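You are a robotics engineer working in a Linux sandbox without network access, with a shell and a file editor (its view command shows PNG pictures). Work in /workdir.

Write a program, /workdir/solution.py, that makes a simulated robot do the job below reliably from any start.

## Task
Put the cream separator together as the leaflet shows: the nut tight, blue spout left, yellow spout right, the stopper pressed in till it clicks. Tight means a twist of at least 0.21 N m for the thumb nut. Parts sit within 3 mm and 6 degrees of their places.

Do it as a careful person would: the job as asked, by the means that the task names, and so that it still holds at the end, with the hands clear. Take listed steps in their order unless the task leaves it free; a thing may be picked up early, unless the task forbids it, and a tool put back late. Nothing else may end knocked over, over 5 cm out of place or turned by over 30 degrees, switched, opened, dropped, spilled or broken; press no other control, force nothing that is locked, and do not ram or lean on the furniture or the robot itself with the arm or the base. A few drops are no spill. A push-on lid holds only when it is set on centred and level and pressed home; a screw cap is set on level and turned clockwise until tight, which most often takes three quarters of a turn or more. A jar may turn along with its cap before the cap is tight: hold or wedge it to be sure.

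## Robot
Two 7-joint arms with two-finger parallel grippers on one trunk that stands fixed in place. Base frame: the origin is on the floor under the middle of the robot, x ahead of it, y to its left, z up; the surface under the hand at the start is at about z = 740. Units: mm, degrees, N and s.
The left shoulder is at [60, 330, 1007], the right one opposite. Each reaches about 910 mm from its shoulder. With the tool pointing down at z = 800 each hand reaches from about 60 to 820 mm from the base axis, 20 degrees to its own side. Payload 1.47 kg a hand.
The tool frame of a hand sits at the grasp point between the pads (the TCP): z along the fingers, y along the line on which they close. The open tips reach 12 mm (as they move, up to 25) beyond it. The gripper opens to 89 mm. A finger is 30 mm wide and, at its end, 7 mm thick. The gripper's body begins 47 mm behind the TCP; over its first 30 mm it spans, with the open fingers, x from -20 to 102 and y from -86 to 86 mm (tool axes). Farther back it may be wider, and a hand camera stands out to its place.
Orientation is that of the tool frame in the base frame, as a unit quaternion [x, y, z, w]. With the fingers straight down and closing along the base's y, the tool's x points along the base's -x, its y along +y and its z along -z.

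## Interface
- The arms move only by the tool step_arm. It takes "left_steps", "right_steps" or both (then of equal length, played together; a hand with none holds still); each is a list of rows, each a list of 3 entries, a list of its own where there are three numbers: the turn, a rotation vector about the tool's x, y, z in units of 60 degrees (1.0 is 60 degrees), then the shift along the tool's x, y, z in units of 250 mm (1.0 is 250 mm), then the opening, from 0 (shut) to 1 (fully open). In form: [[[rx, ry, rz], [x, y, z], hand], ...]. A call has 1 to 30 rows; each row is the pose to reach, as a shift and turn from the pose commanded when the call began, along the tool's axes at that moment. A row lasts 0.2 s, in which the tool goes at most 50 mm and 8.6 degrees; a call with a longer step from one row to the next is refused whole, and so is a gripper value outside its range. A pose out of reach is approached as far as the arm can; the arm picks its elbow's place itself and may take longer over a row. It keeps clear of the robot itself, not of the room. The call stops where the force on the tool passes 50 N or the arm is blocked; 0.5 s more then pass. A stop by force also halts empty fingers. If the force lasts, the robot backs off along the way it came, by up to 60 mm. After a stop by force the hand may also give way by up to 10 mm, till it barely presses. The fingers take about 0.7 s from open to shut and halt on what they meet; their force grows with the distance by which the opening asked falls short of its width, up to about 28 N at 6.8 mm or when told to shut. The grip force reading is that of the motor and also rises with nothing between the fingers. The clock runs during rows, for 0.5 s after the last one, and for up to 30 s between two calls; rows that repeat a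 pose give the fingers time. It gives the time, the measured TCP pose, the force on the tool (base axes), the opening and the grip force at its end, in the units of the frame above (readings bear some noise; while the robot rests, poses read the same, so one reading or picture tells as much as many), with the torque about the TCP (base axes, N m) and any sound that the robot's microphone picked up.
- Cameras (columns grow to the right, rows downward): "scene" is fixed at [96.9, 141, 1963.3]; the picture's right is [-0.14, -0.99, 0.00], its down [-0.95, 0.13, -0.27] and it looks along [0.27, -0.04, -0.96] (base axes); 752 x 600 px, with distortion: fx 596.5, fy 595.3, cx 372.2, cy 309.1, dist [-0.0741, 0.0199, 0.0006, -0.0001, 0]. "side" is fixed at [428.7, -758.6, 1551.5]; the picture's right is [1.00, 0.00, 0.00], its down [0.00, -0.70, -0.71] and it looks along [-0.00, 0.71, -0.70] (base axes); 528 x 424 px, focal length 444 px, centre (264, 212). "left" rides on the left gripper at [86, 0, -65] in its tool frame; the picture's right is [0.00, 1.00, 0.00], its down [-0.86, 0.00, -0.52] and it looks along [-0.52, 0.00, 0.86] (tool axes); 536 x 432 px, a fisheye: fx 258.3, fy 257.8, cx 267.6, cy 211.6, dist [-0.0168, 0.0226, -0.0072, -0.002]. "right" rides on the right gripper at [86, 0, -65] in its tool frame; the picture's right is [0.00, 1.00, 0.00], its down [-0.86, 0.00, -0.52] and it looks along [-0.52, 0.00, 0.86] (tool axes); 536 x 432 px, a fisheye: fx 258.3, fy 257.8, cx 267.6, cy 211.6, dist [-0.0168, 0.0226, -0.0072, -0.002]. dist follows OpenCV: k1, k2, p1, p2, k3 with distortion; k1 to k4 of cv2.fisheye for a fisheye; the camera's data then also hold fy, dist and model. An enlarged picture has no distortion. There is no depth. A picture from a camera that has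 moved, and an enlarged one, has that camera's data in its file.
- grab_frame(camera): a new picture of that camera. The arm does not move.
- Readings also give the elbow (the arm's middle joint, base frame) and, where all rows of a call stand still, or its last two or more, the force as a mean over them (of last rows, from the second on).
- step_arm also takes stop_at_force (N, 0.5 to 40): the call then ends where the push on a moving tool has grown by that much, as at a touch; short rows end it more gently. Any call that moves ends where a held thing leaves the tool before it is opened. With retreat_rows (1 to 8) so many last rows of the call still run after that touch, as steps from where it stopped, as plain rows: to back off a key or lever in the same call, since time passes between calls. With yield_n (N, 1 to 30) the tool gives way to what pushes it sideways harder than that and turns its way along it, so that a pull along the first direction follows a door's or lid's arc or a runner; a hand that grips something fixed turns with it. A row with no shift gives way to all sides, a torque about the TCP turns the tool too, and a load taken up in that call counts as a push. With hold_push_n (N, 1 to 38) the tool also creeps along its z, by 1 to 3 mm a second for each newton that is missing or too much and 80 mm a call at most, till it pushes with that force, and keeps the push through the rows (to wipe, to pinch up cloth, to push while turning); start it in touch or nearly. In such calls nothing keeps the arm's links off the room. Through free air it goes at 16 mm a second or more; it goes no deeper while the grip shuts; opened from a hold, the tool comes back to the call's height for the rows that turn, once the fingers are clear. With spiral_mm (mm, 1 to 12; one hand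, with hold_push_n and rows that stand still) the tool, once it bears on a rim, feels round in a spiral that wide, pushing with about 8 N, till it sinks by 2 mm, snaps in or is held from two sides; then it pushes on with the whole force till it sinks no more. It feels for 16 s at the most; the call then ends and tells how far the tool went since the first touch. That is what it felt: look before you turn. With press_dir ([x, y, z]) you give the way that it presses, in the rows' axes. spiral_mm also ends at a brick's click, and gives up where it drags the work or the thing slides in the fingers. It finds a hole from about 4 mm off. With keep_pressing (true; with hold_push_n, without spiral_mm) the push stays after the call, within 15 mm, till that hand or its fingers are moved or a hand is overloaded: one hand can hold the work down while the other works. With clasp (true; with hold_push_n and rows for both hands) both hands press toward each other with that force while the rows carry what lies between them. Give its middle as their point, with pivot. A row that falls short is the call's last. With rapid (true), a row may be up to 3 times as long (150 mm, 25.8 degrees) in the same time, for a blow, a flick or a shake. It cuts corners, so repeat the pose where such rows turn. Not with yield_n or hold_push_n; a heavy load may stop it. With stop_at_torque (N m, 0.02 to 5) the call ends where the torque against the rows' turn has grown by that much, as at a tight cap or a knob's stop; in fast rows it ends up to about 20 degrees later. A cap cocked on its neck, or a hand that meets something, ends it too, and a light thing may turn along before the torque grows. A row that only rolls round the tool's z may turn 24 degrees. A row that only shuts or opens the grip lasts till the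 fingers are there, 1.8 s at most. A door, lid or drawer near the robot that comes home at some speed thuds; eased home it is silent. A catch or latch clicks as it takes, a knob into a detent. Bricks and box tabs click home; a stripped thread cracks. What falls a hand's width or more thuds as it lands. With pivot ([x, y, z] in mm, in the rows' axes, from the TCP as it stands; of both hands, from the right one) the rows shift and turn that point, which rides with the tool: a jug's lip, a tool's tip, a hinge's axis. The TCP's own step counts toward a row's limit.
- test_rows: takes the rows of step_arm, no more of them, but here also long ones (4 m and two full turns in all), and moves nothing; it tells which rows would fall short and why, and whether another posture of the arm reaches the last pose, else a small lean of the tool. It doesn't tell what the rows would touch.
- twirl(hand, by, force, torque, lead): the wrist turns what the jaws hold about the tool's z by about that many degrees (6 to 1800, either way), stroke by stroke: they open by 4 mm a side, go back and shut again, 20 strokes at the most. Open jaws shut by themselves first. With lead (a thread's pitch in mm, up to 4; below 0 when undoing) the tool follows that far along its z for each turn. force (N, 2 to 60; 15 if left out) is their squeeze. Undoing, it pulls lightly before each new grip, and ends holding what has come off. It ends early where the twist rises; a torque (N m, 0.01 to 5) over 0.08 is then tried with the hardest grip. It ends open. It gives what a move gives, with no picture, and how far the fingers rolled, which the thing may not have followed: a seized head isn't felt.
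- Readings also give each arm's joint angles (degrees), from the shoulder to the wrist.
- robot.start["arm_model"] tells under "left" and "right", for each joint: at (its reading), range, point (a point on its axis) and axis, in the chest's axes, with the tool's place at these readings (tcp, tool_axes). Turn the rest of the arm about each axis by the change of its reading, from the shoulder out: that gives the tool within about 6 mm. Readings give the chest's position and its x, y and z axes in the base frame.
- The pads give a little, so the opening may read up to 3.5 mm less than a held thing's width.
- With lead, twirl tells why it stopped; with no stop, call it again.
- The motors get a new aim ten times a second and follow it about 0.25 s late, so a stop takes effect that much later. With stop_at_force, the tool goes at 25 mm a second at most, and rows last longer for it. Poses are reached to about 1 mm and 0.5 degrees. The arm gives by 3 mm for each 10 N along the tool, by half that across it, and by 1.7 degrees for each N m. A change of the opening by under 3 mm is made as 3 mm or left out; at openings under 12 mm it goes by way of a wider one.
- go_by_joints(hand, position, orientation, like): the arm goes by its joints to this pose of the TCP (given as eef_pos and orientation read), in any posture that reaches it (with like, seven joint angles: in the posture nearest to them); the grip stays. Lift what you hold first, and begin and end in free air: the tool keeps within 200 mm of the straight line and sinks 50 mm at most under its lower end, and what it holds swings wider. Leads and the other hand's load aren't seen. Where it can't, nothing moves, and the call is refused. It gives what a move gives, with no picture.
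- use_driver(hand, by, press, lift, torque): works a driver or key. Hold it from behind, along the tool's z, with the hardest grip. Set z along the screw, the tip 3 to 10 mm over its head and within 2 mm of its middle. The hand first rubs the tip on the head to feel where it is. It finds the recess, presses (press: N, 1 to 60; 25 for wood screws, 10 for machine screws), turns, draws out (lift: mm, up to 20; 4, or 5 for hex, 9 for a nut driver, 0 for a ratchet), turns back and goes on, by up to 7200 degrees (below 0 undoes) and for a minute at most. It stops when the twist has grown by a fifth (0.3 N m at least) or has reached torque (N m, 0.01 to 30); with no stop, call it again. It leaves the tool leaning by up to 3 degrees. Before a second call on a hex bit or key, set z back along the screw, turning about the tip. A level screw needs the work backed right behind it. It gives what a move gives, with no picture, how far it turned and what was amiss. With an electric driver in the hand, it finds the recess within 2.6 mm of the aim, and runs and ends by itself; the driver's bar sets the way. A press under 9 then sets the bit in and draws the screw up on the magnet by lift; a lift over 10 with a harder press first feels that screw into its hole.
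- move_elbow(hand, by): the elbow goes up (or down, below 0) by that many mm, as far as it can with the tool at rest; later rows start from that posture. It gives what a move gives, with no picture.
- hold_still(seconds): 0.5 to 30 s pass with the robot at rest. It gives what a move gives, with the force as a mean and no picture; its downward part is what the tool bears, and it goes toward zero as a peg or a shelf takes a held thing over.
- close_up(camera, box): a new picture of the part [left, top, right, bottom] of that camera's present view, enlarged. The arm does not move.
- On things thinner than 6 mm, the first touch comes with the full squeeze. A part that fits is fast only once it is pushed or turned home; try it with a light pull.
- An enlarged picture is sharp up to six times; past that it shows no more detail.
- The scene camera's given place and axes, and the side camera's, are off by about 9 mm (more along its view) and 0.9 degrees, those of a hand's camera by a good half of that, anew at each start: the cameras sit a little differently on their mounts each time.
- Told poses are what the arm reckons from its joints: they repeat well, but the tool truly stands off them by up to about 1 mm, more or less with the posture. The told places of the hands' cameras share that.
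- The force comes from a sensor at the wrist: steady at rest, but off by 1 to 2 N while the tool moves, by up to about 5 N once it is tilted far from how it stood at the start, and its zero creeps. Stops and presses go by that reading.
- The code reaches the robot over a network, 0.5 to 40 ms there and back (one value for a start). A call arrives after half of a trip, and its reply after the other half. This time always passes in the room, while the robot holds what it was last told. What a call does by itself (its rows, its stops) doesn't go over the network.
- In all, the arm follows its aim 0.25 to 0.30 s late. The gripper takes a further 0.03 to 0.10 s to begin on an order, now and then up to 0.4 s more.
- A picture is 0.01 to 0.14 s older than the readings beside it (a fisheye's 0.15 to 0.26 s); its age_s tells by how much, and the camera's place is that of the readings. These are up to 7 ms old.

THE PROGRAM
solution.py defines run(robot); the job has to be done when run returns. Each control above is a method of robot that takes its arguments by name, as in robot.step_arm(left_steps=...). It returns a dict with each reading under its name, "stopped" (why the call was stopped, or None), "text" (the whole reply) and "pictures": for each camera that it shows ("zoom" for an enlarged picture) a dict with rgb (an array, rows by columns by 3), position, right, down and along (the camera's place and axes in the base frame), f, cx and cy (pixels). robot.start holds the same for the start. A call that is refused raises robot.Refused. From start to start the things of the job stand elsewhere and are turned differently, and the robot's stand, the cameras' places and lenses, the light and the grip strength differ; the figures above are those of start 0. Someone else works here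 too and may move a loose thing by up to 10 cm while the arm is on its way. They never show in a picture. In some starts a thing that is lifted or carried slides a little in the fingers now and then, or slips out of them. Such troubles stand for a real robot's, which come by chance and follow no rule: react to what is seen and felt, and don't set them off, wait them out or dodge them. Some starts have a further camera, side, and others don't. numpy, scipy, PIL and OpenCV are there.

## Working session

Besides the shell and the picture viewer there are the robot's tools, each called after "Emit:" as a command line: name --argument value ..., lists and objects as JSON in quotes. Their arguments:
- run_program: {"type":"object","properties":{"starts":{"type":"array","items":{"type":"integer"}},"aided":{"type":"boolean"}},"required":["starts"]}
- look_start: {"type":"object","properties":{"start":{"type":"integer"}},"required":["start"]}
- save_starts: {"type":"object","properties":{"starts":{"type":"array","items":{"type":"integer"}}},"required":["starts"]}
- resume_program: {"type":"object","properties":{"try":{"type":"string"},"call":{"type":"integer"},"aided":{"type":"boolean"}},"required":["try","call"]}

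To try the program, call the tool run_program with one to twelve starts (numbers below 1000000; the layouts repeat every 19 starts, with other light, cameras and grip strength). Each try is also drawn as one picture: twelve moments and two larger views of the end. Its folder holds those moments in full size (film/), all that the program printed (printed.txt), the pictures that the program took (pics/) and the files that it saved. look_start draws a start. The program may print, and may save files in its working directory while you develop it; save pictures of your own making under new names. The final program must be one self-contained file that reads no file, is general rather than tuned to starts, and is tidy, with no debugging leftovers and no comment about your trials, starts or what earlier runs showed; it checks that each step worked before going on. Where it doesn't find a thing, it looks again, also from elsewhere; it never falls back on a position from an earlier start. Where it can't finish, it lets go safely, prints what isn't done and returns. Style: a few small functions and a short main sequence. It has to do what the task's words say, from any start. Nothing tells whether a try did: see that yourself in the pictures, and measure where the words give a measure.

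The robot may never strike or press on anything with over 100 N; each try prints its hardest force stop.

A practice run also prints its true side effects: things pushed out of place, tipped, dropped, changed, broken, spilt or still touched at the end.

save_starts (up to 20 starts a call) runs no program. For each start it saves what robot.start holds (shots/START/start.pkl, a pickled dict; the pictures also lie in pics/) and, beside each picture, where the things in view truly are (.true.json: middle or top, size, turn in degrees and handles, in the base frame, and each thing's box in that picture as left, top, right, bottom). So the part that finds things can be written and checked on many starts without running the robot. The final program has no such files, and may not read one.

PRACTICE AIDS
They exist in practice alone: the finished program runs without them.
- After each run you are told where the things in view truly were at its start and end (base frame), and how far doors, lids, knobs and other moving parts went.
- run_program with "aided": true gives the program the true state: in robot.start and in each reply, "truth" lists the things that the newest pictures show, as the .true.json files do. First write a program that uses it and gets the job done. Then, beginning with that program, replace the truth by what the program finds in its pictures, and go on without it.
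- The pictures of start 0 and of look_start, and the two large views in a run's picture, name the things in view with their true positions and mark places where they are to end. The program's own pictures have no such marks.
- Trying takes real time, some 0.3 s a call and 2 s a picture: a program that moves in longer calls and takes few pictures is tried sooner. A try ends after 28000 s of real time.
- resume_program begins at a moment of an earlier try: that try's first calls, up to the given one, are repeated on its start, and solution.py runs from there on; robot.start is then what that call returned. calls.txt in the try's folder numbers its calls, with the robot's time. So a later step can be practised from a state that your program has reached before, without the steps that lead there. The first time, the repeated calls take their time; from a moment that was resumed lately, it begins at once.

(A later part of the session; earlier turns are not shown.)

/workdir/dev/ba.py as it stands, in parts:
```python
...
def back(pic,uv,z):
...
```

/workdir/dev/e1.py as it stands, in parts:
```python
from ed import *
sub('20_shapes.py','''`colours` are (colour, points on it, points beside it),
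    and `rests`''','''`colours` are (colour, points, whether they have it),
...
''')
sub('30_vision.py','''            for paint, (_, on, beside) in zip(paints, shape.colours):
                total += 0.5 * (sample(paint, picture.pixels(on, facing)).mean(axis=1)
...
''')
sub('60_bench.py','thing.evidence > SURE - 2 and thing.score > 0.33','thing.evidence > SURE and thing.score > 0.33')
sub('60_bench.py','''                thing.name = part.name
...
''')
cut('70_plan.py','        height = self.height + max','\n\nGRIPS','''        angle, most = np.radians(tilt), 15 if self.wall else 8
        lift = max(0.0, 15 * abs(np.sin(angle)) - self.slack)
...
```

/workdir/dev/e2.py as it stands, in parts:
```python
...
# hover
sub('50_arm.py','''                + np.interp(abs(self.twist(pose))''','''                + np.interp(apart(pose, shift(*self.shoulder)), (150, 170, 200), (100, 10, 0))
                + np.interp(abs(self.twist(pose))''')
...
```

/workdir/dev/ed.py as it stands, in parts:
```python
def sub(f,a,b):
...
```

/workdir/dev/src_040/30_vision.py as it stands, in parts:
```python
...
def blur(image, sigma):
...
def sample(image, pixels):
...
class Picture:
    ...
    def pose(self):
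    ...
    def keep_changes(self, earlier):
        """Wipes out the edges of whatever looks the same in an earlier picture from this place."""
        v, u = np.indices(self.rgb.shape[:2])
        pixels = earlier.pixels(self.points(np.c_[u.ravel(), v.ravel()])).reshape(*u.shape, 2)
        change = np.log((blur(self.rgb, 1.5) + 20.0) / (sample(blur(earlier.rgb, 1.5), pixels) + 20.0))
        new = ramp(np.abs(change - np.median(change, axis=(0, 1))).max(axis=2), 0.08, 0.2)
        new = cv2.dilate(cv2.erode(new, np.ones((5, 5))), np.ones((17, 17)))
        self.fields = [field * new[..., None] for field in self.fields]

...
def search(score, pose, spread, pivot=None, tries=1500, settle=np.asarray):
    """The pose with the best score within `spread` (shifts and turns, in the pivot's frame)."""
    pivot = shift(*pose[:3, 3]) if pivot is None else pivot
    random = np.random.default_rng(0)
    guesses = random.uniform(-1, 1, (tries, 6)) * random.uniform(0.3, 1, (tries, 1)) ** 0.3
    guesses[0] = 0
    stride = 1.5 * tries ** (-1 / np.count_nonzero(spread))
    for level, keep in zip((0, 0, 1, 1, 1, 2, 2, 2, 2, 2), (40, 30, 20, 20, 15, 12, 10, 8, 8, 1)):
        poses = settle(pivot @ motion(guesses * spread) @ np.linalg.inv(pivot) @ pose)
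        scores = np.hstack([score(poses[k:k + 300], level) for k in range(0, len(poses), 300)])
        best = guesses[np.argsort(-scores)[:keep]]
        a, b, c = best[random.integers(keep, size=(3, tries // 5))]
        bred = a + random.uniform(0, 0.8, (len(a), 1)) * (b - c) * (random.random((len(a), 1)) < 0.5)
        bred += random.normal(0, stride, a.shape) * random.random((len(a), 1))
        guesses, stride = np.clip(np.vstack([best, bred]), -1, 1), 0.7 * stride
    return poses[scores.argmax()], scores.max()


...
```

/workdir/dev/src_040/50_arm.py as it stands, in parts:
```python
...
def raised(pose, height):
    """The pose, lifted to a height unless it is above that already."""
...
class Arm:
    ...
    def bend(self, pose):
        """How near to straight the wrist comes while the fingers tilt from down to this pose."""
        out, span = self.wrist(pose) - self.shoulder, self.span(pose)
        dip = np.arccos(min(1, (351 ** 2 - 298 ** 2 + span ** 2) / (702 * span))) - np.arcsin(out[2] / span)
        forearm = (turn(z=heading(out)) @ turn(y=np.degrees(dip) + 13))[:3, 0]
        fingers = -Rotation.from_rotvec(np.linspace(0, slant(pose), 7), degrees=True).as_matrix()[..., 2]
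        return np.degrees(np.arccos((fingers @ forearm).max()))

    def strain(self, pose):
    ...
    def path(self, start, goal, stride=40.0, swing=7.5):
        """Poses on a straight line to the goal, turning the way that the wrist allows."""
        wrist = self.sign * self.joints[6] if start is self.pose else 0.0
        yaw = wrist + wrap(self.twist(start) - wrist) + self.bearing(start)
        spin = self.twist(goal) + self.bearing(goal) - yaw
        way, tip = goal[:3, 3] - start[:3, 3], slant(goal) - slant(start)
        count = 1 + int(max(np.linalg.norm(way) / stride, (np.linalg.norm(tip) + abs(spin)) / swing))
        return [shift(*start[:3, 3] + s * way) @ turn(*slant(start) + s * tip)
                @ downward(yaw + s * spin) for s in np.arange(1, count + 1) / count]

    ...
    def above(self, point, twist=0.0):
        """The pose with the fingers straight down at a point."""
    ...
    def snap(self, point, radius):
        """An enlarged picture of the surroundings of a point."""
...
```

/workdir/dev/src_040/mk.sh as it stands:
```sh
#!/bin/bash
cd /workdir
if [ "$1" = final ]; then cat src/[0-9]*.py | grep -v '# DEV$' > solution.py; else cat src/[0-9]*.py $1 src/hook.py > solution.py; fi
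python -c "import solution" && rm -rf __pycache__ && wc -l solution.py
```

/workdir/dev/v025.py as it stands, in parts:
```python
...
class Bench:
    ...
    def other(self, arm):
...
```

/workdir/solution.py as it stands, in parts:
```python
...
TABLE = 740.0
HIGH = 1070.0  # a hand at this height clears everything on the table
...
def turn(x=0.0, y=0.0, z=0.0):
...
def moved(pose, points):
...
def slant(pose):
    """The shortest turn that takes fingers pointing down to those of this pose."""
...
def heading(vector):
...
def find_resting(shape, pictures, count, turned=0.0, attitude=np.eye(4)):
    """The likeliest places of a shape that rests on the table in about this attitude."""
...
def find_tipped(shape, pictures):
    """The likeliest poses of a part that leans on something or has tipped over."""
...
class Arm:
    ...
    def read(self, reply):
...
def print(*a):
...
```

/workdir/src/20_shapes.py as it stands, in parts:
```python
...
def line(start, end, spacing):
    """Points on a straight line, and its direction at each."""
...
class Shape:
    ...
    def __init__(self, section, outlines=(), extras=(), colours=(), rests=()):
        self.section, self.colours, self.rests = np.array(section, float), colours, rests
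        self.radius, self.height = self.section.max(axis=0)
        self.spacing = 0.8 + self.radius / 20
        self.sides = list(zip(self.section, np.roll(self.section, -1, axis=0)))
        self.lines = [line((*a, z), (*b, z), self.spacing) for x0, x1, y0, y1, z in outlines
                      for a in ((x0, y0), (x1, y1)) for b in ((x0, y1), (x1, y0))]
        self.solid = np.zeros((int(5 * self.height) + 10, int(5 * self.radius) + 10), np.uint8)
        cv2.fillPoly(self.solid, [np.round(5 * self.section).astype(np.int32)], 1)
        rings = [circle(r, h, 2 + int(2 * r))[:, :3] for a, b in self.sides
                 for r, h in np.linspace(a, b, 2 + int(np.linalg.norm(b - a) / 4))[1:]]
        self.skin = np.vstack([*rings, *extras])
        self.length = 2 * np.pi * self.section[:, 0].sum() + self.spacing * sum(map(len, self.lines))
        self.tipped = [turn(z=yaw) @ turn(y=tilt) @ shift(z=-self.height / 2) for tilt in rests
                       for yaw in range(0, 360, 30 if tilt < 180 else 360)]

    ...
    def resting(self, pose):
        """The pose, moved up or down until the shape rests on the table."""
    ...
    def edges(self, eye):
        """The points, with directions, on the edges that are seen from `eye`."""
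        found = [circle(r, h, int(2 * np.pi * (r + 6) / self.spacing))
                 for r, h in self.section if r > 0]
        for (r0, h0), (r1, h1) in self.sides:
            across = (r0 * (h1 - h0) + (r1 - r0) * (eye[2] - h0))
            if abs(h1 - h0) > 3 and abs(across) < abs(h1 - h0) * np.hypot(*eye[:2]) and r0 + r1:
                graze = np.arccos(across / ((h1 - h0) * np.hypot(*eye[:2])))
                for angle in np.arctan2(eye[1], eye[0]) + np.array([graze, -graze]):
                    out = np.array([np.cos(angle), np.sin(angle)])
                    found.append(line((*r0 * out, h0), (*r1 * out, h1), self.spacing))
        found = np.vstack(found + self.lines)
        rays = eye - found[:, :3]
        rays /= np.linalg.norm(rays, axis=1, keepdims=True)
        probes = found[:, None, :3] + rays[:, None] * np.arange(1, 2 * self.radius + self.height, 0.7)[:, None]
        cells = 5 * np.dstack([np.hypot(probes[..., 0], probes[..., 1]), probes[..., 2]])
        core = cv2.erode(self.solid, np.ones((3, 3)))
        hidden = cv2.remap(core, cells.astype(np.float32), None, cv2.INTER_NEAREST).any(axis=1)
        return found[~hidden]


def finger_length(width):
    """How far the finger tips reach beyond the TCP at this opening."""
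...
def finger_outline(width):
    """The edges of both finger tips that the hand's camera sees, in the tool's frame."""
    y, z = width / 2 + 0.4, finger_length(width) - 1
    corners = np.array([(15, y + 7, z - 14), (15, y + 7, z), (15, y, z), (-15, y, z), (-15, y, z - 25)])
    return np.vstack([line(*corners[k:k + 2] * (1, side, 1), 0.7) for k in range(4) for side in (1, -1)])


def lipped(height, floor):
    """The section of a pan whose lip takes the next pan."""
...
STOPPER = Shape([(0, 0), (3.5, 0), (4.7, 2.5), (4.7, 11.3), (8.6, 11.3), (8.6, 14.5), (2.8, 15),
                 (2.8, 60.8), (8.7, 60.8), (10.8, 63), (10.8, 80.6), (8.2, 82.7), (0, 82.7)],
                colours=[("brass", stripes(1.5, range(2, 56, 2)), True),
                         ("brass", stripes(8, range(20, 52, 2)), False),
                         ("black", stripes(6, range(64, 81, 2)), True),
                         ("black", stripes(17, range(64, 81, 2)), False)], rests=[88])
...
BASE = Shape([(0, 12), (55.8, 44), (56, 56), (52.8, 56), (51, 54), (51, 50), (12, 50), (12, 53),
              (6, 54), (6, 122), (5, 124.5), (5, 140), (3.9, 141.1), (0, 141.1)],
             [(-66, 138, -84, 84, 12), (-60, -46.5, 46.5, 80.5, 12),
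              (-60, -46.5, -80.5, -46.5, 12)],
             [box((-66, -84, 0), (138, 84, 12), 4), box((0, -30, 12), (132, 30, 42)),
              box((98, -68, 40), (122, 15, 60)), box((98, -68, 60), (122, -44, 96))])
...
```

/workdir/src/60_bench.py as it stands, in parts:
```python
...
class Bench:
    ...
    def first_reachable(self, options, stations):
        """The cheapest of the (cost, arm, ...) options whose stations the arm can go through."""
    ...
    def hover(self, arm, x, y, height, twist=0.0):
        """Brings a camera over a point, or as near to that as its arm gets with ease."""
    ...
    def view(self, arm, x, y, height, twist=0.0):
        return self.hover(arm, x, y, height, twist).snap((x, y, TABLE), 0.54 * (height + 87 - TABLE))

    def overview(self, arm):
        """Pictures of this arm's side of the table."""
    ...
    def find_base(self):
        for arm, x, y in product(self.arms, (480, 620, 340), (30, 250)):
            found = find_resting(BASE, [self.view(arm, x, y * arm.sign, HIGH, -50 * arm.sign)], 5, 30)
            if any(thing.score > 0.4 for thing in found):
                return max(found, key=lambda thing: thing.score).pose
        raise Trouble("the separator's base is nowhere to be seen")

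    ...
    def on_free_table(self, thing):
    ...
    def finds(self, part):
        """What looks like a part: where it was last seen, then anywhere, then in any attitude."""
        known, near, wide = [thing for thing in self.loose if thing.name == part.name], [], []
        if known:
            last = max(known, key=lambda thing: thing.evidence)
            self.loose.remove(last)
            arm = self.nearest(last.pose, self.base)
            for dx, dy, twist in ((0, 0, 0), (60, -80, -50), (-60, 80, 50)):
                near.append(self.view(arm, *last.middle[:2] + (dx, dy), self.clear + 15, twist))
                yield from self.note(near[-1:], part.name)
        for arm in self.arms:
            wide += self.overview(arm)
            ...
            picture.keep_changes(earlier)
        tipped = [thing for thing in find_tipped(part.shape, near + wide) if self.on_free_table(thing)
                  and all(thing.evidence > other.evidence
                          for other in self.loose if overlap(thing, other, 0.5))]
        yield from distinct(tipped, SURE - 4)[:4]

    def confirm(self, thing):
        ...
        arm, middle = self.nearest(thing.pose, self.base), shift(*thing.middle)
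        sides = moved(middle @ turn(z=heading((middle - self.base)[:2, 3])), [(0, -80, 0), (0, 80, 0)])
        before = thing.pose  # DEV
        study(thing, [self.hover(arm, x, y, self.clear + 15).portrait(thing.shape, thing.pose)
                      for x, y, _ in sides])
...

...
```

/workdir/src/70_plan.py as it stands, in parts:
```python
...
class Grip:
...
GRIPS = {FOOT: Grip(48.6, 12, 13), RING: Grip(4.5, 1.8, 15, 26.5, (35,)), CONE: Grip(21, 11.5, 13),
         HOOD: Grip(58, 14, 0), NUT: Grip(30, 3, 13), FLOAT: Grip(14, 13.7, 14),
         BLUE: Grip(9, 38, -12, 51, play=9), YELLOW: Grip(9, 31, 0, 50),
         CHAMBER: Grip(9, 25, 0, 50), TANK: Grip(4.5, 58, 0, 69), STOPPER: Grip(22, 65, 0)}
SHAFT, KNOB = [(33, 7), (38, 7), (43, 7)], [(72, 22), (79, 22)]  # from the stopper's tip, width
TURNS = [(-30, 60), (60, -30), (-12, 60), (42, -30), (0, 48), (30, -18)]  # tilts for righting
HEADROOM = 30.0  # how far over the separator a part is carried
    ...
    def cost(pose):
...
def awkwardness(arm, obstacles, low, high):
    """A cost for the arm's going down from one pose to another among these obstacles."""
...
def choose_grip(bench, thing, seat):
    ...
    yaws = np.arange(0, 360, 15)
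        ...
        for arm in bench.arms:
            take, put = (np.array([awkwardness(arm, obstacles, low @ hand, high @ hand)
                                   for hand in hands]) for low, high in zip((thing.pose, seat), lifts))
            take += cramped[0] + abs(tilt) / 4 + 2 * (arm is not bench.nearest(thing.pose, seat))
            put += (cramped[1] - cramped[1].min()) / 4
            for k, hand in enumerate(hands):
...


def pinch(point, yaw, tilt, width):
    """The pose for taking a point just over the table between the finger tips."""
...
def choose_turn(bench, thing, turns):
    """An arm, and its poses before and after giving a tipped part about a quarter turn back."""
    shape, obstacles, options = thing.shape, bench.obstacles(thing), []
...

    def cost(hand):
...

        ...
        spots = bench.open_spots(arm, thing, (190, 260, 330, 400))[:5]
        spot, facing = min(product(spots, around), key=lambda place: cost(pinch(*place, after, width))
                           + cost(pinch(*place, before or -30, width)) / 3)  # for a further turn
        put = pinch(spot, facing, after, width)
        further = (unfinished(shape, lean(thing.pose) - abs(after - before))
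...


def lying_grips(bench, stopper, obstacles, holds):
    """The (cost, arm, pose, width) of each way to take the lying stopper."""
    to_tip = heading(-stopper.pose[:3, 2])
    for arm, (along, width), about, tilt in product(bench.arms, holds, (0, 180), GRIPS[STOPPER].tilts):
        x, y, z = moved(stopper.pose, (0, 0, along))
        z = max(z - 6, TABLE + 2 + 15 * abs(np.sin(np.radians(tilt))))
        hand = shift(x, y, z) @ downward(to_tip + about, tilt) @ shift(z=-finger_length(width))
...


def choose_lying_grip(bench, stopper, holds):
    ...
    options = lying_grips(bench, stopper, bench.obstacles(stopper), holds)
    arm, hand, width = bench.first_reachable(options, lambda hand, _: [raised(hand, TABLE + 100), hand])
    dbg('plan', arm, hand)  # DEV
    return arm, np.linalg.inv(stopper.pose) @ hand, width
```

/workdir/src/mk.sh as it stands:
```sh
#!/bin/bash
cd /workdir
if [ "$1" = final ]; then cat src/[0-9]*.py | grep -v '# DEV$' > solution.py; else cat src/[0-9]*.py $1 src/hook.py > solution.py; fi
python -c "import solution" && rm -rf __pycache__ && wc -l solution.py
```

```bash
cd /workdir && cat src/80_job.py src/hook.py; cat dev/ed.py
```

```text
# ----------------------------------------------------------------- the job

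@dataclass
class Part:
    name: str
    shape: Shape
    seat: float  # the height of its underside over the table, once it is in place
    yaw: float = 0.0
    short: float = 0.0  # how far over its seat the hand leaves it

    def place(self, base):
        return base @ shift(z=self.seat) @ turn(z=self.yaw)


TANK_STOPPER = Part("tank stopper", STOPPER, 187)
SPOUTS = Part("blue spout", BLUE, 50.3, yaw=90), Part("yellow spout", YELLOW, 95, yaw=-90)
AIMED_AT, ALLOWED = (2.5, 2.5, 3, 3.5), (3, 3, 6, 6)  # off centre, too high, leaning, turned


def pick(bench, thing, arm, hand, width):
    """Takes a last look at a thing from just above, and grips it."""
    arm.opening = width + GRIPS[thing.shape].play
    above = shift(z=45) @ thing.pose if thing.lying else thing.pose @ shift(z=45)
    arm.travel(raised(above @ hand, TABLE + 100), bench.clear)
    seen = refind(thing, [arm.portrait(thing.shape, thing.pose)], 8)
    dbg('hover', seen, thing.pose)  # DEV
    if seen.evidence < SURE - 2:
        raise Trouble("it is no longer where it was")
    thing.pose = seen.pose
    if arm.feel(thing.pose @ hand, 4) > 2.5:
        raise Trouble("the fingers met something on their way down")
    arm.seize(thing, width)
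    outline = cKDTree(thing.skin[:, :2])
    if apart(thing.pose, bench.base) > 80 and any(
            outline.query(built.skin[:, :2])[0].min() < 8 for built in bench.built):
        outward = np.sign(thing.middle[1] - bench.base[1, 3])  # from under a spout's tube
        arm.move(shift(0, 35 * outward, 22) @ arm.pose, 15)
        dbg('drawn out')  # DEV


def look_in_hand(arm):
    """Finds out how the hand holds its load, which may have slid or sagged."""
    shape, pose, tips = arm.load.shape, arm.load.pose, arm.pose @ shift(z=18)
    sag, looks = 9 if GRIPS[shape].wall else 3, HELD_STOPPER if shape is STOPPER else shape
    picture = arm.portrait(shape, pose)
    seen = Thing(shape, *refit(looks, [picture], pose, (3, 3, 0.7, 0, 0, 0),
                               (9, 3, 8, sag, 18, 0), tips))
    find_tube(seen, [picture])
    dbg('held', seen, pose, tips, w=arm.width)  # DEV
    if seen.evidence < SURE - 3:
        raise Trouble("it is not seen in the fingers")
    arm.grasp = np.linalg.inv(seen.pose) @ arm.pose


def lower(bench, arm, part, place):
    """Brings the held part level over its place and lets it down until it bears."""
    above = raised(place, bench.top + HEADROOM)
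    arm.travel(above @ arm.grasp, (above @ arm.grasp)[2, 3])
    for _ in range(3):
        for _ in range(3):
            look_in_hand(arm)
            steady = np.abs(between(arm.pose, above @ arm.grasp)).max() < 3
            arm.move(shift(z=(8 - HEADROOM) * steady) @ above @ arm.grasp, 15)
            if steady:
                break
        goal = raised(shift(z=part.short - 1) @ place @ arm.grasp, TABLE + BASE.height - 44)
        arm.heard_snap = arm.partner.heard_snap = False
        left = arm.feel(goal, 5)
        dbg('lower', arm.pose[:3, 3] - goal[:3, 3])  # DEV
        if part.shape is NUT or (left > 3.5 and part.shape is not RING):
            arm.push(8, 3, spiral_mm=3)
            left = arm.feel(goal, 7)
            dbg('spiral', arm.pose[:3, 3] - goal[:3, 3])  # DEV
        if left < 3.5 + 2 * (part.shape is RING):
            return
        arm.move(above @ arm.grasp, 15)
    raise Trouble("it does not go down onto its seat")


def let_go(bench, arm):
    arm.jaws(min(89, max(13, arm.width + 9)))
    arm.rise(bench.clear)


def hand_over(bench, giver, seat):
    """Passes the stopper to the other hand, which takes its knob from behind."""
    taker, stopper = giver.partner, giver.load
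    roomier = bench.nearest(shift(y=-bench.base[1, 3] - 20))
    spot = shift(*bench.open_spots(roomier, stopper)[0])
    azimuth, above = heading(seat[:3, 3] - taker.shoulder), raised(seat, bench.top + HEADROOM)
    tilt = min((0, 15), key=lambda t: taker.strain(above @ GRIPS[STOPPER].hand(azimuth, t)) + t / 3)
    offered = spot @ shift(z=260) @ turn(z=90 * giver.sign) @ turn(y=-45) @ shift(z=-34)
    giver.grasp = turn(z=180 - heading(giver.grasp[:3, 2])) @ giver.grasp
    side = 180 * (giver.grasp[2, 0] > 0)  # keeps the two cameras apart
    giver.travel(offered @ giver.grasp, bench.clear + 50)
    knob = shift(*(taker.base - giver.base)[:3, 3]) @ offered @ GRIPS[STOPPER].hand(side, tilt)
    taker.opening = 50
    taker.travel(knob @ shift(z=-45), bench.clear + 50)
    try:
        if taker.feel(knob, 5) > 4:
            raise Trouble("the other hand met something on its way to the knob")
        taker.seize(stopper, GRIPS[STOPPER].width)
        taker.grasp = turn(z=azimuth - side) @ taker.grasp
        taker.taken_at = spot @ taker.grasp
        giver.jaws(35)
    finally:
        free = giver if taker.load else taker
        free.opening = 35
        free.move(free.pose @ shift(z=-70), 15)
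        free.rise(bench.clear + 50)
    return bench.use(taker)


def inspect(bench, part, thing):
    """Whether a thing on the separator sits in its place; looks from more sides where in doubt."""
    arm, shape, pictures = bench.use(bench.active), part.shape, []
    place = part.place(arm.base)
    limits = np.multiply(AIMED_AT if bench.attempt < 3 else ALLOWED, 4 if shape is RING else 1)
    height, arm.opening = max(bench.clear, place[2, 3] + shape.height + 65), 89
    for twist in (0, 80, -80):
        arm.travel(arm.lifted(arm.above(place[:3, 3], twist), height), height)
        pictures.append(arm.portrait(shape, place))
        thing.pose, thing.score = refit(shape, pictures, place, (3, 3, 0.5, 0, 0, 0),
                                        (8, 8, 10, 14, 14, 0))
        tube_seen = find_tube(thing, pictures)
        dbg('inspect', thing, place)  # DEV
        _, _, high, _, _, turned = between(place, thing.pose)
        thing.score *= high > -6  # what lies so much lower is the cone beneath
        misses = apart(thing.pose, place), high, lean(thing.pose), abs(turned)
        if thing.evidence > SURE - 2 and tube_seen and all(misses < limits):
            return True
    return False


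def carry(bench, part, thing):
    """Takes a thing from where it is to its seat."""
    if thing.lying:
        pick(bench, thing, *choose_lying_grip(bench, thing, SHAFT))
        arm, spin = hand_over(bench, bench.active, part.place(bench.base)), np.eye(4)
    else:
        arm, hand, spin = choose_grip(bench, thing, part.place(bench.base))
        dbg('plan', arm, thing.pose @ hand, part.place(bench.base) @ spin @ hand)  # DEV
        pick(bench, thing, arm, hand, GRIPS[part.shape].width)
    place = part.place(arm.base) @ spin
    if part.shape is STOPPER:  # aims between the tank's hole and the true middle
        place[:2, 3] = (place + bench.built[-1].pose)[:2, 3] / 2
    lower(bench, arm, part, place)
    let_go(bench, arm)


def turn_back(bench, thing, turns):
    """Sets a small part that has tipped over down on open table, a quarter turn further up."""
    arm, take, put = choose_turn(bench, thing, turns)
    dbg('turn', arm.side, *[x for p in (take, put) for x in (p[:3, 3], round(arm.twist(p)), round(lean(p)))])  # DEV
    pick(bench, thing, arm, np.linalg.inv(thing.pose) @ take, 2 * thing.shape.radius)
    arm.taken_at = raised(thing.shape.resting(put @ np.linalg.inv(arm.grasp)) @ arm.grasp, put[2, 3])
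    set_down(bench, arm)


def nudge_back(bench, thing):
    """Pushes the rim of a pan that lies on its side until it settles on its underside."""
    arm, yaw = bench.use(bench.nearest(thing.pose)), heading(thing.pose[:3, 2])
    rim = (shift(*moved(thing.pose, (0, 0, thing.shape.height))) @ turn(z=yaw)
           @ shift(z=thing.shape.radius + 12))
    hand = min((downward(90), downward(-90)), key=lambda hand: arm.strain(rim @ hand))
    arm.opening = 0
    arm.travel(rim @ shift(20) @ hand, bench.clear)
    arm.feel(rim @ shift(-55) @ hand, 8)
    dbg('nudge', arm.side, between(rim @ hand, arm.pose))  # DEV
    arm.rise(bench.clear)


def stand_up(bench, part):
    """Finds a part, and gets it onto its underside if it has tipped over."""
    for count in range(4):
        thing = bench.locate(part)
        if not thing.lying:
            return thing
        if GRIPS[part.shape].wall:
            nudge_back(bench, thing)
        else:
            turn_back(bench, thing, TURNS if count else TURNS + [(0, 0)])
    raise Trouble("it does not stand up")


def put_on(bench, part):
    """Puts a part in its place, from the table or from where it sits askew."""
    thing = next((thing for thing in bench.loose
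                  if thing.name == part.name and apart(thing.pose, bench.base) < 30), None)
    if not (thing and inspect(bench, part, thing)):
        if not (thing and thing.evidence > SURE):
            bench.loose = [other for other in bench.loose if other is not thing]
            thing = (free_stopper if part.shape is STOPPER else stand_up)(bench, part)
        carry(bench, part, thing)
        if not inspect(bench, part, thing):
            raise Trouble("it does not sit in its place")
    bench.loose.remove(thing)
    bench.built.append(thing)


def tighten(bench, part):
    """Screws down the nut that stands on the spindle's thread."""
    arm, nut = bench.use(bench.nearest(bench.base)), bench.built[-1]
    hand = arm.above(np.r_[arm.base[:2, 3], (nut.pose @ GRIPS[NUT].hand(0, 0))[2, 3]])
    arm.opening = GRIPS[NUT].width + GRIPS[NUT].play
    arm.travel(shift(z=20) @ hand, bench.clear)
    arm.feel(hand, 4)
    for _ in range(7):
        stopped = arm.read(arm.robot.twirl(hand=arm.side, by=1800, force=15, torque=0.3, lead=1.5))
        dbg('twirl', arm.pose[:3, 3] - arm.base[:3, 3], stopped)  # DEV
        if stopped:
            break
    let_go(bench, arm)
    if not (inspect(bench, part, nut) and "torque asked" in str(stopped)):
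        raise Trouble("it is not tight on the hood")


def free_float(bench, part):
    """Moves the float to open table if it stands where a spout's tube will overhang it."""
    tubes = cKDTree(moved(bench.base, line((0, -120, 0), (0, 120, 0), 4)[:, :3]))
    if any(thing.shape is FLOAT and tubes.query(thing.middle)[0] < 50 for thing in bench.loose):
        thing = stand_up(bench, part)
        spot = shift(*bench.open_spots(bench.nearest(thing.pose), thing, (260, 330, 400))[0])
        arm, hand, spin = choose_grip(bench, thing, spot)
        pick(bench, thing, arm, hand, GRIPS[FLOAT].width)
        arm.taken_at = spot @ spin @ hand
        set_down(bench, arm)


def free_stopper(bench, part):
    """Finds the stopper; lays it on open table if its shaft is hard to get at with this part on."""
    stopper = bench.locate(TANK_STOPPER)
    obstacles = bench.obstacles(stopper, Thing(part.shape, part.place(bench.base), 0))
    dbg('cost', min(cost for cost, *_ in lying_grips(bench, stopper, obstacles, SHAFT)))  # DEV
    if not stopper.lying or any(cost < 25 for cost, *_ in lying_grips(bench, stopper, obstacles, SHAFT)):
        return stopper
    pick(bench, stopper, *choose_lying_grip(bench, stopper, SHAFT + KNOB))
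    arm = bench.active
    x, y, _ = bench.open_spots(arm, stopper)[0]
    arm.taken_at = (shift(x, y, arm.pose[2, 3] + TABLE - stopper.skin[:, 2].min())
                    @ turn(z=-heading(arm.pose[:3, 0])) @ shift(*-arm.pose[:3, 3]) @ arm.pose)
    set_down(bench, arm)
    return bench.locate(TANK_STOPPER)


def press_home(bench, part):
    """Presses the stopper's knob with the shut fingers until it clicks."""
    arm, stopper = bench.use(bench.nearest(bench.base)), bench.built[-1]
    hand = arm.above(np.r_[stopper.pose[:2, 3], TABLE + part.seat + STOPPER.height + finger_length(0)])
    arm.opening = 0
    arm.travel(shift(z=12) @ hand, bench.clear)
    arm.feel(shift(z=-4) @ hand, 5)
    for force in (15, 26, 38):
        if not any(arm.heard_snap for arm in bench.arms):
            arm.push(force, 10)
            dbg('press', force, arm.pose[:3, 3] - hand[:3, 3], arm.heard_snap)  # DEV
    if not any(arm.heard_snap for arm in bench.arms):
        arm.feel(shift(z=-13) @ hand, 40)
        dbg('press more', arm.pose[:3, 3] - hand[:3, 3], arm.heard_snap)  # DEV
    arm.rise(bench.clear)
    if not any(arm.heard_snap for arm in bench.arms):
        raise Trouble("it does not click")
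    if not inspect(bench, part, stopper):
        raise Trouble("it does not sit in its place")


def check_spouts(bench, _):
    """Looks whether both spouts still point true; shuts the fingers on a tube to bring it back."""
    for arm, part in zip(bench.arms, SPOUTS):
        place = part.place(arm.base)
        seen, end = Thing(part.shape, place, 0), moved(place, (TUBE_END, 0, 15))
        if not find_tube(seen, [bench.hover(arm, *end[:2], bench.clear).snap(end, 80)]):
            raise Trouble(f"the tube of the {part.name} is not seen")
        dbg('tube', seen, place)  # DEV
        if abs(between(place, seen.pose)[5]) > AIMED_AT[3]:
            hand = (place @ shift(TUBE_END - 15, 0, 8) @ downward(0, -20)
                    @ shift(z=-finger_length(TUBE_WIDTH)))
            arm.opening = 60
            arm.travel(shift(z=35) @ hand, bench.clear)
            if arm.feel(hand, 4) < 3:
                arm.jaws(0)
            raise Trouble(f"the {part.name} had turned")


def set_down(bench, arm):
    """Puts the hand's load, if any, back on the table, and lifts the hand clear."""
    if arm.load:
        height = max(bench.clear, (raised(arm.load.pose, bench.top + HEADROOM) @ arm.grasp)[2, 3])
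        bench.use(arm).travel(shift(z=25) @ arm.taken_at, height)
        arm.feel(arm.taken_at, 4)
    let_go(bench, arm)


def persist(bench, action, part):
    """Carries out an action, beginning anew where it goes wrong; tells whether it got done."""
    dbg('step', part, bench, action.__name__)  # DEV
    for attempt in range(8):
        bench.attempt = attempt
        try:
            action(bench, part)
            return True
        except (Trouble, bench.arms[0].robot.Refused) as trouble:
            print(f"{action.__name__} ({part.name}): {trouble}")
        for arm in sorted(bench.arms, key=lambda arm: bool(arm.load)):
            with suppress(Trouble, arm.robot.Refused):
                set_down(bench, arm)
            if arm.fell_short and not arm.load and arm.pose[2, 3] > bench.top + 50:
                with suppress(arm.robot.Refused):
                    arm.unwind()
    return False


JOB = [(Bench.survey, Part("base", BASE, 0)),
       (put_on, Part("bowl foot", FOOT, 54, short=8)),
       (put_on, Part("rubber ring", RING, 64, short=13)),
       *[(put_on, Part("steel cone", CONE, seat)) for seat in (75.5, 84.5, 93.5)],
       (put_on, Part("brass cone", CONE, 102.3)),
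       (put_on, Part("bowl hood", HOOD, 72.5)),
       (put_on, Part("thumb nut", NUT, 137.5)),
       (tighten, Part("thumb nut", NUT, 128.5)),
       (free_float, Part("milk float", FLOAT, 149)),
       *[(put_on, part) for part in SPOUTS],
       (put_on, Part("float chamber", CHAMBER, 137)),
       (put_on, Part("milk float", FLOAT, 149, short=1.5)),
       (free_stopper, Part("milk tank", TANK, 173.3)),
       (put_on, Part("milk tank", TANK, 173.3)),
       (put_on, TANK_STOPPER),
       (press_home, Part("tank stopper", STOPPER, 186.5)),
       (check_spouts, Part("separator", BASE, 0))]


def run(robot):
    bench, left = Bench(robot), list(JOB)
    while left and persist(bench, *left[0]):
        left.pop(0)
    for arm in bench.arms:
        with suppress(Trouble, robot.Refused):
            bench.park(arm)
    print("Not done: " + ", ".join(f"{action.__name__} ({part.name})" for action, part in left)
          if left else "The separator is put together.")

# ---- dev hook
import pickle as _pk, time as _time, sys as _sys, traceback as _tb, builtins as _b
_LOG=[]; _OUT=[]; _SUM=[]; _S={}
def _f(a,n=1): return '['+' '.join(f'{x:.{n}f}' for x in np.ravel(a))+']'
def print(*a):
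    s=' '.join(map(str,a)); _OUT.append('!! '+s+f' (call {SPY.n}, pic {len(_LOG)-1})'); _SUM.append(s[7:45]); _S['slip']='slipped' in s
def _true(th):
    n=NAMES[th.shape].split()[-1] if th.shape is CONE else NAMES[th.shape]
    c=moved(th.pose,(32.2*(th.shape in(BLUE,YELLOW)),0,th.shape.height/2))
    T=[t for t in SPY.truth or [] if n in t['name']]
    if not T: return ''
    t=min(T,key=lambda t:np.linalg.norm(t['centre']-c)); return f" err{_f(c-t['centre'])} lean{lean(th.pose):.0f}/{t['tilt']}"
def dbg(tag,*a,**k):
    if tag=='step': _S['b']=a[1]; _S['part']=a[0].name; s=f'== {a[2]} {a[0].name} call {SPY.n} t {SPY.last["time_s"]:.0f} cpu {_time.process_time():.0f}'
    elif tag=='survey':
        b=a[0]; _S['b']=b; s='survey '+' '.join(_f(x.base[:2,3])+f'{heading(x.base[:3,0]):.1f}' for x in b.arms)+f' leaf{_f(b.leaflet[:2,3],0)} '+' '.join(f'{t.name[:2]}{t.name[-3:]}{t.evidence:.0f}' for t in b.loose)
    elif tag=='plan': s=f' plan {a[0].side} '+' '.join(f'tw{a[0].twist(p):.0f} tilt{np.degrees(np.arcsin(p[2,0])):.0f} {_f(p[:3,3],0)}' for p in a[1:])
    elif a and isinstance(a[0],Thing):
        piv=a[2] if len(a)>2 else shift(*a[1][:3,3]); d=between(piv,a[0].pose@np.linalg.inv(a[1])@piv)
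        s=f' {tag} p{len(_LOG)-1} ev{a[0].evidence:.0f} d{_f(d)}'+_true(a[0])
        _LOG[-1].setdefault('fits',[]).append((NAMES[a[0].shape],a[0].pose,a[1])); _LOG[-1]['tag']=tag+' '+NAMES[a[0].shape]
    else: s=f' {tag} '+' '.join(_f(x) if isinstance(x,np.ndarray) else str(x)[:60] for x in a)
    _OUT.append(s+''.join(f' {x}{y}' for x,y in k.items()))
class _Spy:
    def __init__(s,r): s._r=r; s.start=r.start; s.Refused=r.Refused; s.last=r.start; s.n=0; s.truth=None; s.elbow=0; s.low=2000
    def __getattr__(s,k):
        f=getattr(s._r,k)
        def g(**kw):
            s.n+=1
            r=f(**kw)
            if 'left_eef_pos' in r: s.last=r; s.elbow=max(s.elbow*(s.n>12),r['left_elbow'][1]); s.low=min(s.low,r['left_elbow'][2],r['right_elbow'][2])
            if k=='step_arm' and 'short' in r['text']: _OUT.append(f'  call {s.n} short: '+r['text'][:200].replace('\n',' '))
            if k=='test_rows' and 'short' in r['text']: _OUT.append('  test: '+r['text'][:150])
            if r.get('heard') or (r['stopped'] and 'as was asked' not in r['stopped'] and k!='twirl'): _OUT.append(f'  call {s.n}: {r.get("heard")} {str(r["stopped"])[:110]}')
            if k=='close_up':
                p=dict(r['pictures']['zoom']); p['rgb']=cv2.imencode('.png',p['rgb'][...,::-1])[1]
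                arm=_sys._getframe(1).f_locals['self']; s.truth=r.get('truth')
                if _S.pop('slip',0): _OUT.append('  lies '+' '.join(f"{t['centre']} t{t['tilt']}" for t in s.truth or [] if t['name']==_S['part']))
                _LOG.append(dict(tag=_sys._getframe(2).f_code.co_name,call=s.n,side=kw['camera'],pic=p,truth=r.get('truth'),cal=dict(mount_error=arm.mount_error,wood=arm.wood,base=arm.base),mount=arm.mount,rd={a:b for a,b in s.last.items() if a.startswith(kw['camera'])}))
            return r
        return g
_run=run
def run(robot):
    global SPY
    SPY=_Spy(robot); t=_time.time()
    try: _run(SPY)
    except Exception: _OUT.append(_tb.format_exc()); _SUM.append('CRASH '+_tb.format_exc()[-300:])
    finally:
        _pk.dump(_LOG,open('log.pkl','wb')); open('dbg.txt','w').write('\n'.join(_OUT)+'\n')
        b=_S.get('b'); _b.print(' | '.join(_SUM),'| base',b and b.base is not None and _f(b.base[:2,3],0),'elbow',round(SPY.elbow),round(SPY.low),'real',round(_time.time()-t))
def sub(f,a,b):
    f='/workdir/src/'+f; s=open(f).read(); assert s.count(a)==1,(f,a,s.count(a)); open(f,'w').write(s.replace(a,b))
def cut(f,a,z,b):
    "replace from a up to (not including) z"
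    f='/workdir/src/'+f; s=open(f).read(); assert s.count(a)==1,(f,a,s.count(a)); i=s.index(a); j=s.index(z,i+1) if z else len(s); open(f,'w').write(s[:i]+b+s[j:])
```

```bash
cd /workdir/dev && cat > e.py <<'EOF'
from ed import *
sub('70_plan.py','(0, 48), (30, -18)]  # tilts for righting','(0, 54), (30, -24)]  # tilts for righting')
sub('70_plan.py','"""An arm, and its poses before and after giving a tipped part about a quarter turn back."""','"""An arm, and its poses before and after turning a tipped part back toward upright."""')
sub('80_job.py','"""Sets a small part that has tipped over down on open table, a quarter turn further up."""','"""Sets a small part that has tipped over down on open table, nearer to upright."""')
EOF
python e.py && cd .. && src/mk.sh final && grep -n -i 'dbg\|DEV\|open(\|pickle\|trial\|start [0-9]' solution.py; awk 'length>100{print FILENAME":"FNR": "length}' solution.py; python -m pyflakes solution.py 2>&1 | head; python - <<'EOF'
import ast,collections
src=open('/workdir/solution.py').read(); t=ast.parse(src)
names=collections.Counter()
for n in ast.walk(t):
    if isinstance(n,ast.Name) and isinstance(n.ctx,ast.Load): names[n.id]+=1
    if isinstance(n,ast.Attribute) and isinstance(n.ctx,ast.Load): names[n.attr]+=1
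for n in ast.walk(t):
    if isinstance(n,ast.FunctionDef):
        if not names[n.name]: print('unused func',n.name)
        st={x.id for x in ast.walk(n) if isinstance(x,ast.Name) and isinstance(x.ctx,ast.Store)}|{a.arg for a in n.args.args}
        ld={x.id for x in ast.walk(n) if isinstance(x,ast.Name) and isinstance(x.ctx,ast.Load)}
        if st-ld-{'_','self'}: print(n.name,st-ld)
        if n.end_lineno-n.lineno>22: print('long',n.name,n.end_lineno-n.lineno)
    if isinstance(n,ast.Attribute) and isinstance(n.ctx,ast.Store) and not names[n.attr]: print('unused attr',n.attr)
for n in t.body:
    if isinstance(n,ast.Assign):
        for x in ast.walk(n.targets[0]):
            if isinstance(x,ast.Name) and not names[x.id]: print('unused const',x.id)
EOF
```

```text
1436 solution.py
solution.py:127: 101
solution.py:156: 111
solution.py:171: 104
solution.py:172: 105
solution.py:328: 103
solution.py:393: 101
solution.py:671: 108
solution.py:673: 105
solution.py:702: 101
solution.py:868: 101
solution.py:877: 102
solution.py:934: 102
solution.py:942: 103
solution.py:1044: 103
solution.py:1080: 102
solution.py:1095: 103
solution.py:1108: 104
solution.py:1259: 101
solution.py:1335: 105
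solution.py:1349: 103
python3.13: No module named pyflakes
long calibrate 26
long hand_over 26
unused func run
unused func __init__
unused func __init__
unused func __init__
unused func __init__
```

```bash
cd /workdir && cp solution.py dev/before_wrap.py && cd dev && cat > e.py <<'EOF'
from ed import *
sub('20_shapes.py','''        self.length = 2 * np.pi * self.section[:, 0].sum() + self.spacing * sum(map(len, self.lines))
''','''        self.length = (2 * np.pi * self.section[:, 0].sum()
                       + self.spacing * sum(map(len, self.lines)))
''')
sub('20_shapes.py','''        probes = found[:, None, :3] + rays[:, None] * np.arange(1, 2 * self.radius + self.height, 0.7)[:, None]
''','''        probes = (found[:, None, :3]
                  + rays[:, None] * np.arange(1, 2 * self.radius + self.height, 0.7)[:, None])
''')
sub('20_shapes.py','''    corners = np.array([(15, y + 7, z - 14), (15, y + 7, z), (15, y, z), (-15, y, z), (-15, y, z - 25)])
    return np.vstack([line(*corners[k:k + 2] * (1, side, 1), 0.7) for k in range(4) for side in (1, -1)])
''','''    corners = np.array([(15, y + 7, z - 14), (15, y + 7, z), (15, y, z), (-15, y, z),
                        (-15, y, z - 25)])
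    return np.vstack([line(*corners[k:k + 2] * (1, side, 1), 0.7)
                      for k in range(4) for side in (1, -1)])
''')
sub('30_vision.py','''        change = np.log((blur(self.rgb, 1.5) + 20.0) / (sample(blur(earlier.rgb, 1.5), pixels) + 20.0))
''','''        change = np.log((blur(self.rgb, 1.5) + 20.0)
                        / (sample(blur(earlier.rgb, 1.5), pixels) + 20.0))
''')
sub('30_vision.py','''        bred = a + random.uniform(0, 0.8, (len(a), 1)) * (b - c) * (random.random((len(a), 1)) < 0.5)
''','''        bred = a + (random.uniform(0, 0.8, (len(a), 1)) * (b - c)
                    * (random.random((len(a), 1)) < 0.5))
''')
sub('50_arm.py','''        dip = np.arccos(min(1, (351 ** 2 - 298 ** 2 + span ** 2) / (702 * span))) - np.arcsin(out[2] / span)
''','''        dip = (np.arccos(min(1, (351 ** 2 - 298 ** 2 + span ** 2) / (702 * span)))
               - np.arcsin(out[2] / span))
''')
sub('50_arm.py','''        fingers = -Rotation.from_rotvec(np.linspace(0, slant(pose), 7), degrees=True).as_matrix()[..., 2]
''','''        fingers = -Rotation.from_rotvec(np.linspace(0, slant(pose), 7),
                                        degrees=True).as_matrix()[..., 2]
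''')
sub('50_arm.py','''        count = 1 + int(max(np.linalg.norm(way) / stride, (np.linalg.norm(tip) + abs(spin)) / swing))
''','''        count = 1 + int(max(np.linalg.norm(way) / stride,
                            (np.linalg.norm(tip) + abs(spin)) / swing))
''')
sub('60_bench.py','''        return self.hover(arm, x, y, height, twist).snap((x, y, TABLE), 0.54 * (height + 87 - TABLE))
''','''        return self.hover(arm, x, y, height, twist).snap((x, y, TABLE),
                                                         0.54 * (height + 87 - TABLE))
''')
sub('60_bench.py','''            found = find_resting(BASE, [self.view(arm, x, y * arm.sign, HIGH, -50 * arm.sign)], 5, 30)
''','''            found = find_resting(BASE, [self.view(arm, x, y * arm.sign, HIGH, -50 * arm.sign)],
                                 5, 30)
''')
sub('60_bench.py','''        tipped = [thing for thing in find_tipped(part.shape, near + wide) if self.on_free_table(thing)
                  and all(thing.evidence > other.evidence
''','''        tipped = [thing for thing in find_tipped(part.shape, near + wide)
                  if self.on_free_table(thing)
                  and all(thing.evidence > other.evidence
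''')
sub('60_bench.py','''        sides = moved(middle @ turn(z=heading((middle - self.base)[:2, 3])), [(0, -80, 0), (0, 80, 0)])
''','''        sides = moved(middle @ turn(z=heading((middle - self.base)[:2, 3])),
                      [(0, -80, 0), (0, 80, 0)])
''')
sub('70_plan.py','''            take, put = (np.array([awkwardness(arm, obstacles, low @ hand, high @ hand)
                                   for hand in hands]) for low, high in zip((thing.pose, seat), lifts))
''','''            take, put = (np.array([awkwardness(arm, obstacles, low @ hand, high @ hand)
                                   for hand in hands])
                         for low, high in zip((thing.pose, seat), lifts))
''')
sub('70_plan.py','''        spot, facing = min(product(spots, around), key=lambda place: cost(pinch(*place, after, width))
''','''        spot, facing = min(product(spots, around),
                           key=lambda place: cost(pinch(*place, after, width))
''')
sub('70_plan.py','''    for arm, (along, width), about, tilt in product(bench.arms, holds, (0, 180), GRIPS[STOPPER].tilts):
''','''    for arm, (along, width), about, tilt in product(bench.arms, holds, (0, 180),
                                                    GRIPS[STOPPER].tilts):
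''')
sub('70_plan.py','''    arm, hand, width = bench.first_reachable(options, lambda hand, _: [raised(hand, TABLE + 100), hand])
''','''    arm, hand, width = bench.first_reachable(options,
                                             lambda hand, _: [raised(hand, TABLE + 100), hand])
''')
sub('80_job.py','''    arm.taken_at = raised(thing.shape.resting(put @ np.linalg.inv(arm.grasp)) @ arm.grasp, put[2, 3])
''','''    arm.taken_at = raised(thing.shape.resting(put @ np.linalg.inv(arm.grasp)) @ arm.grasp,
                          put[2, 3])
''')
sub('80_job.py','''    if not stopper.lying or any(cost < 25 for cost, *_ in lying_grips(bench, stopper, obstacles, SHAFT)):
''','''    if not stopper.lying or any(cost < 25
                                for cost, *_ in lying_grips(bench, stopper, obstacles, SHAFT)):
''')
sub('80_job.py','''    hand = arm.above(np.r_[stopper.pose[:2, 3], TABLE + part.seat + STOPPER.height + finger_length(0)])
''','''    hand = arm.above(np.r_[stopper.pose[:2, 3],
                           TABLE + part.seat + STOPPER.height + finger_length(0)])
''')
EOF
python e.py && cd .. && src/mk.sh final && awk 'length>100{print FILENAME":"FNR": "length}' solution.py; python - <<'EOF'
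import ast
print(ast.dump(ast.parse(open('/workdir/solution.py').read()))==ast.dump(ast.parse(open('/workdir/dev/before_wrap.py').read())))
EOF
cp solution.py dev/final_047.py; cp -r src dev/src_047
```

```text
1456 solution.py
True
```

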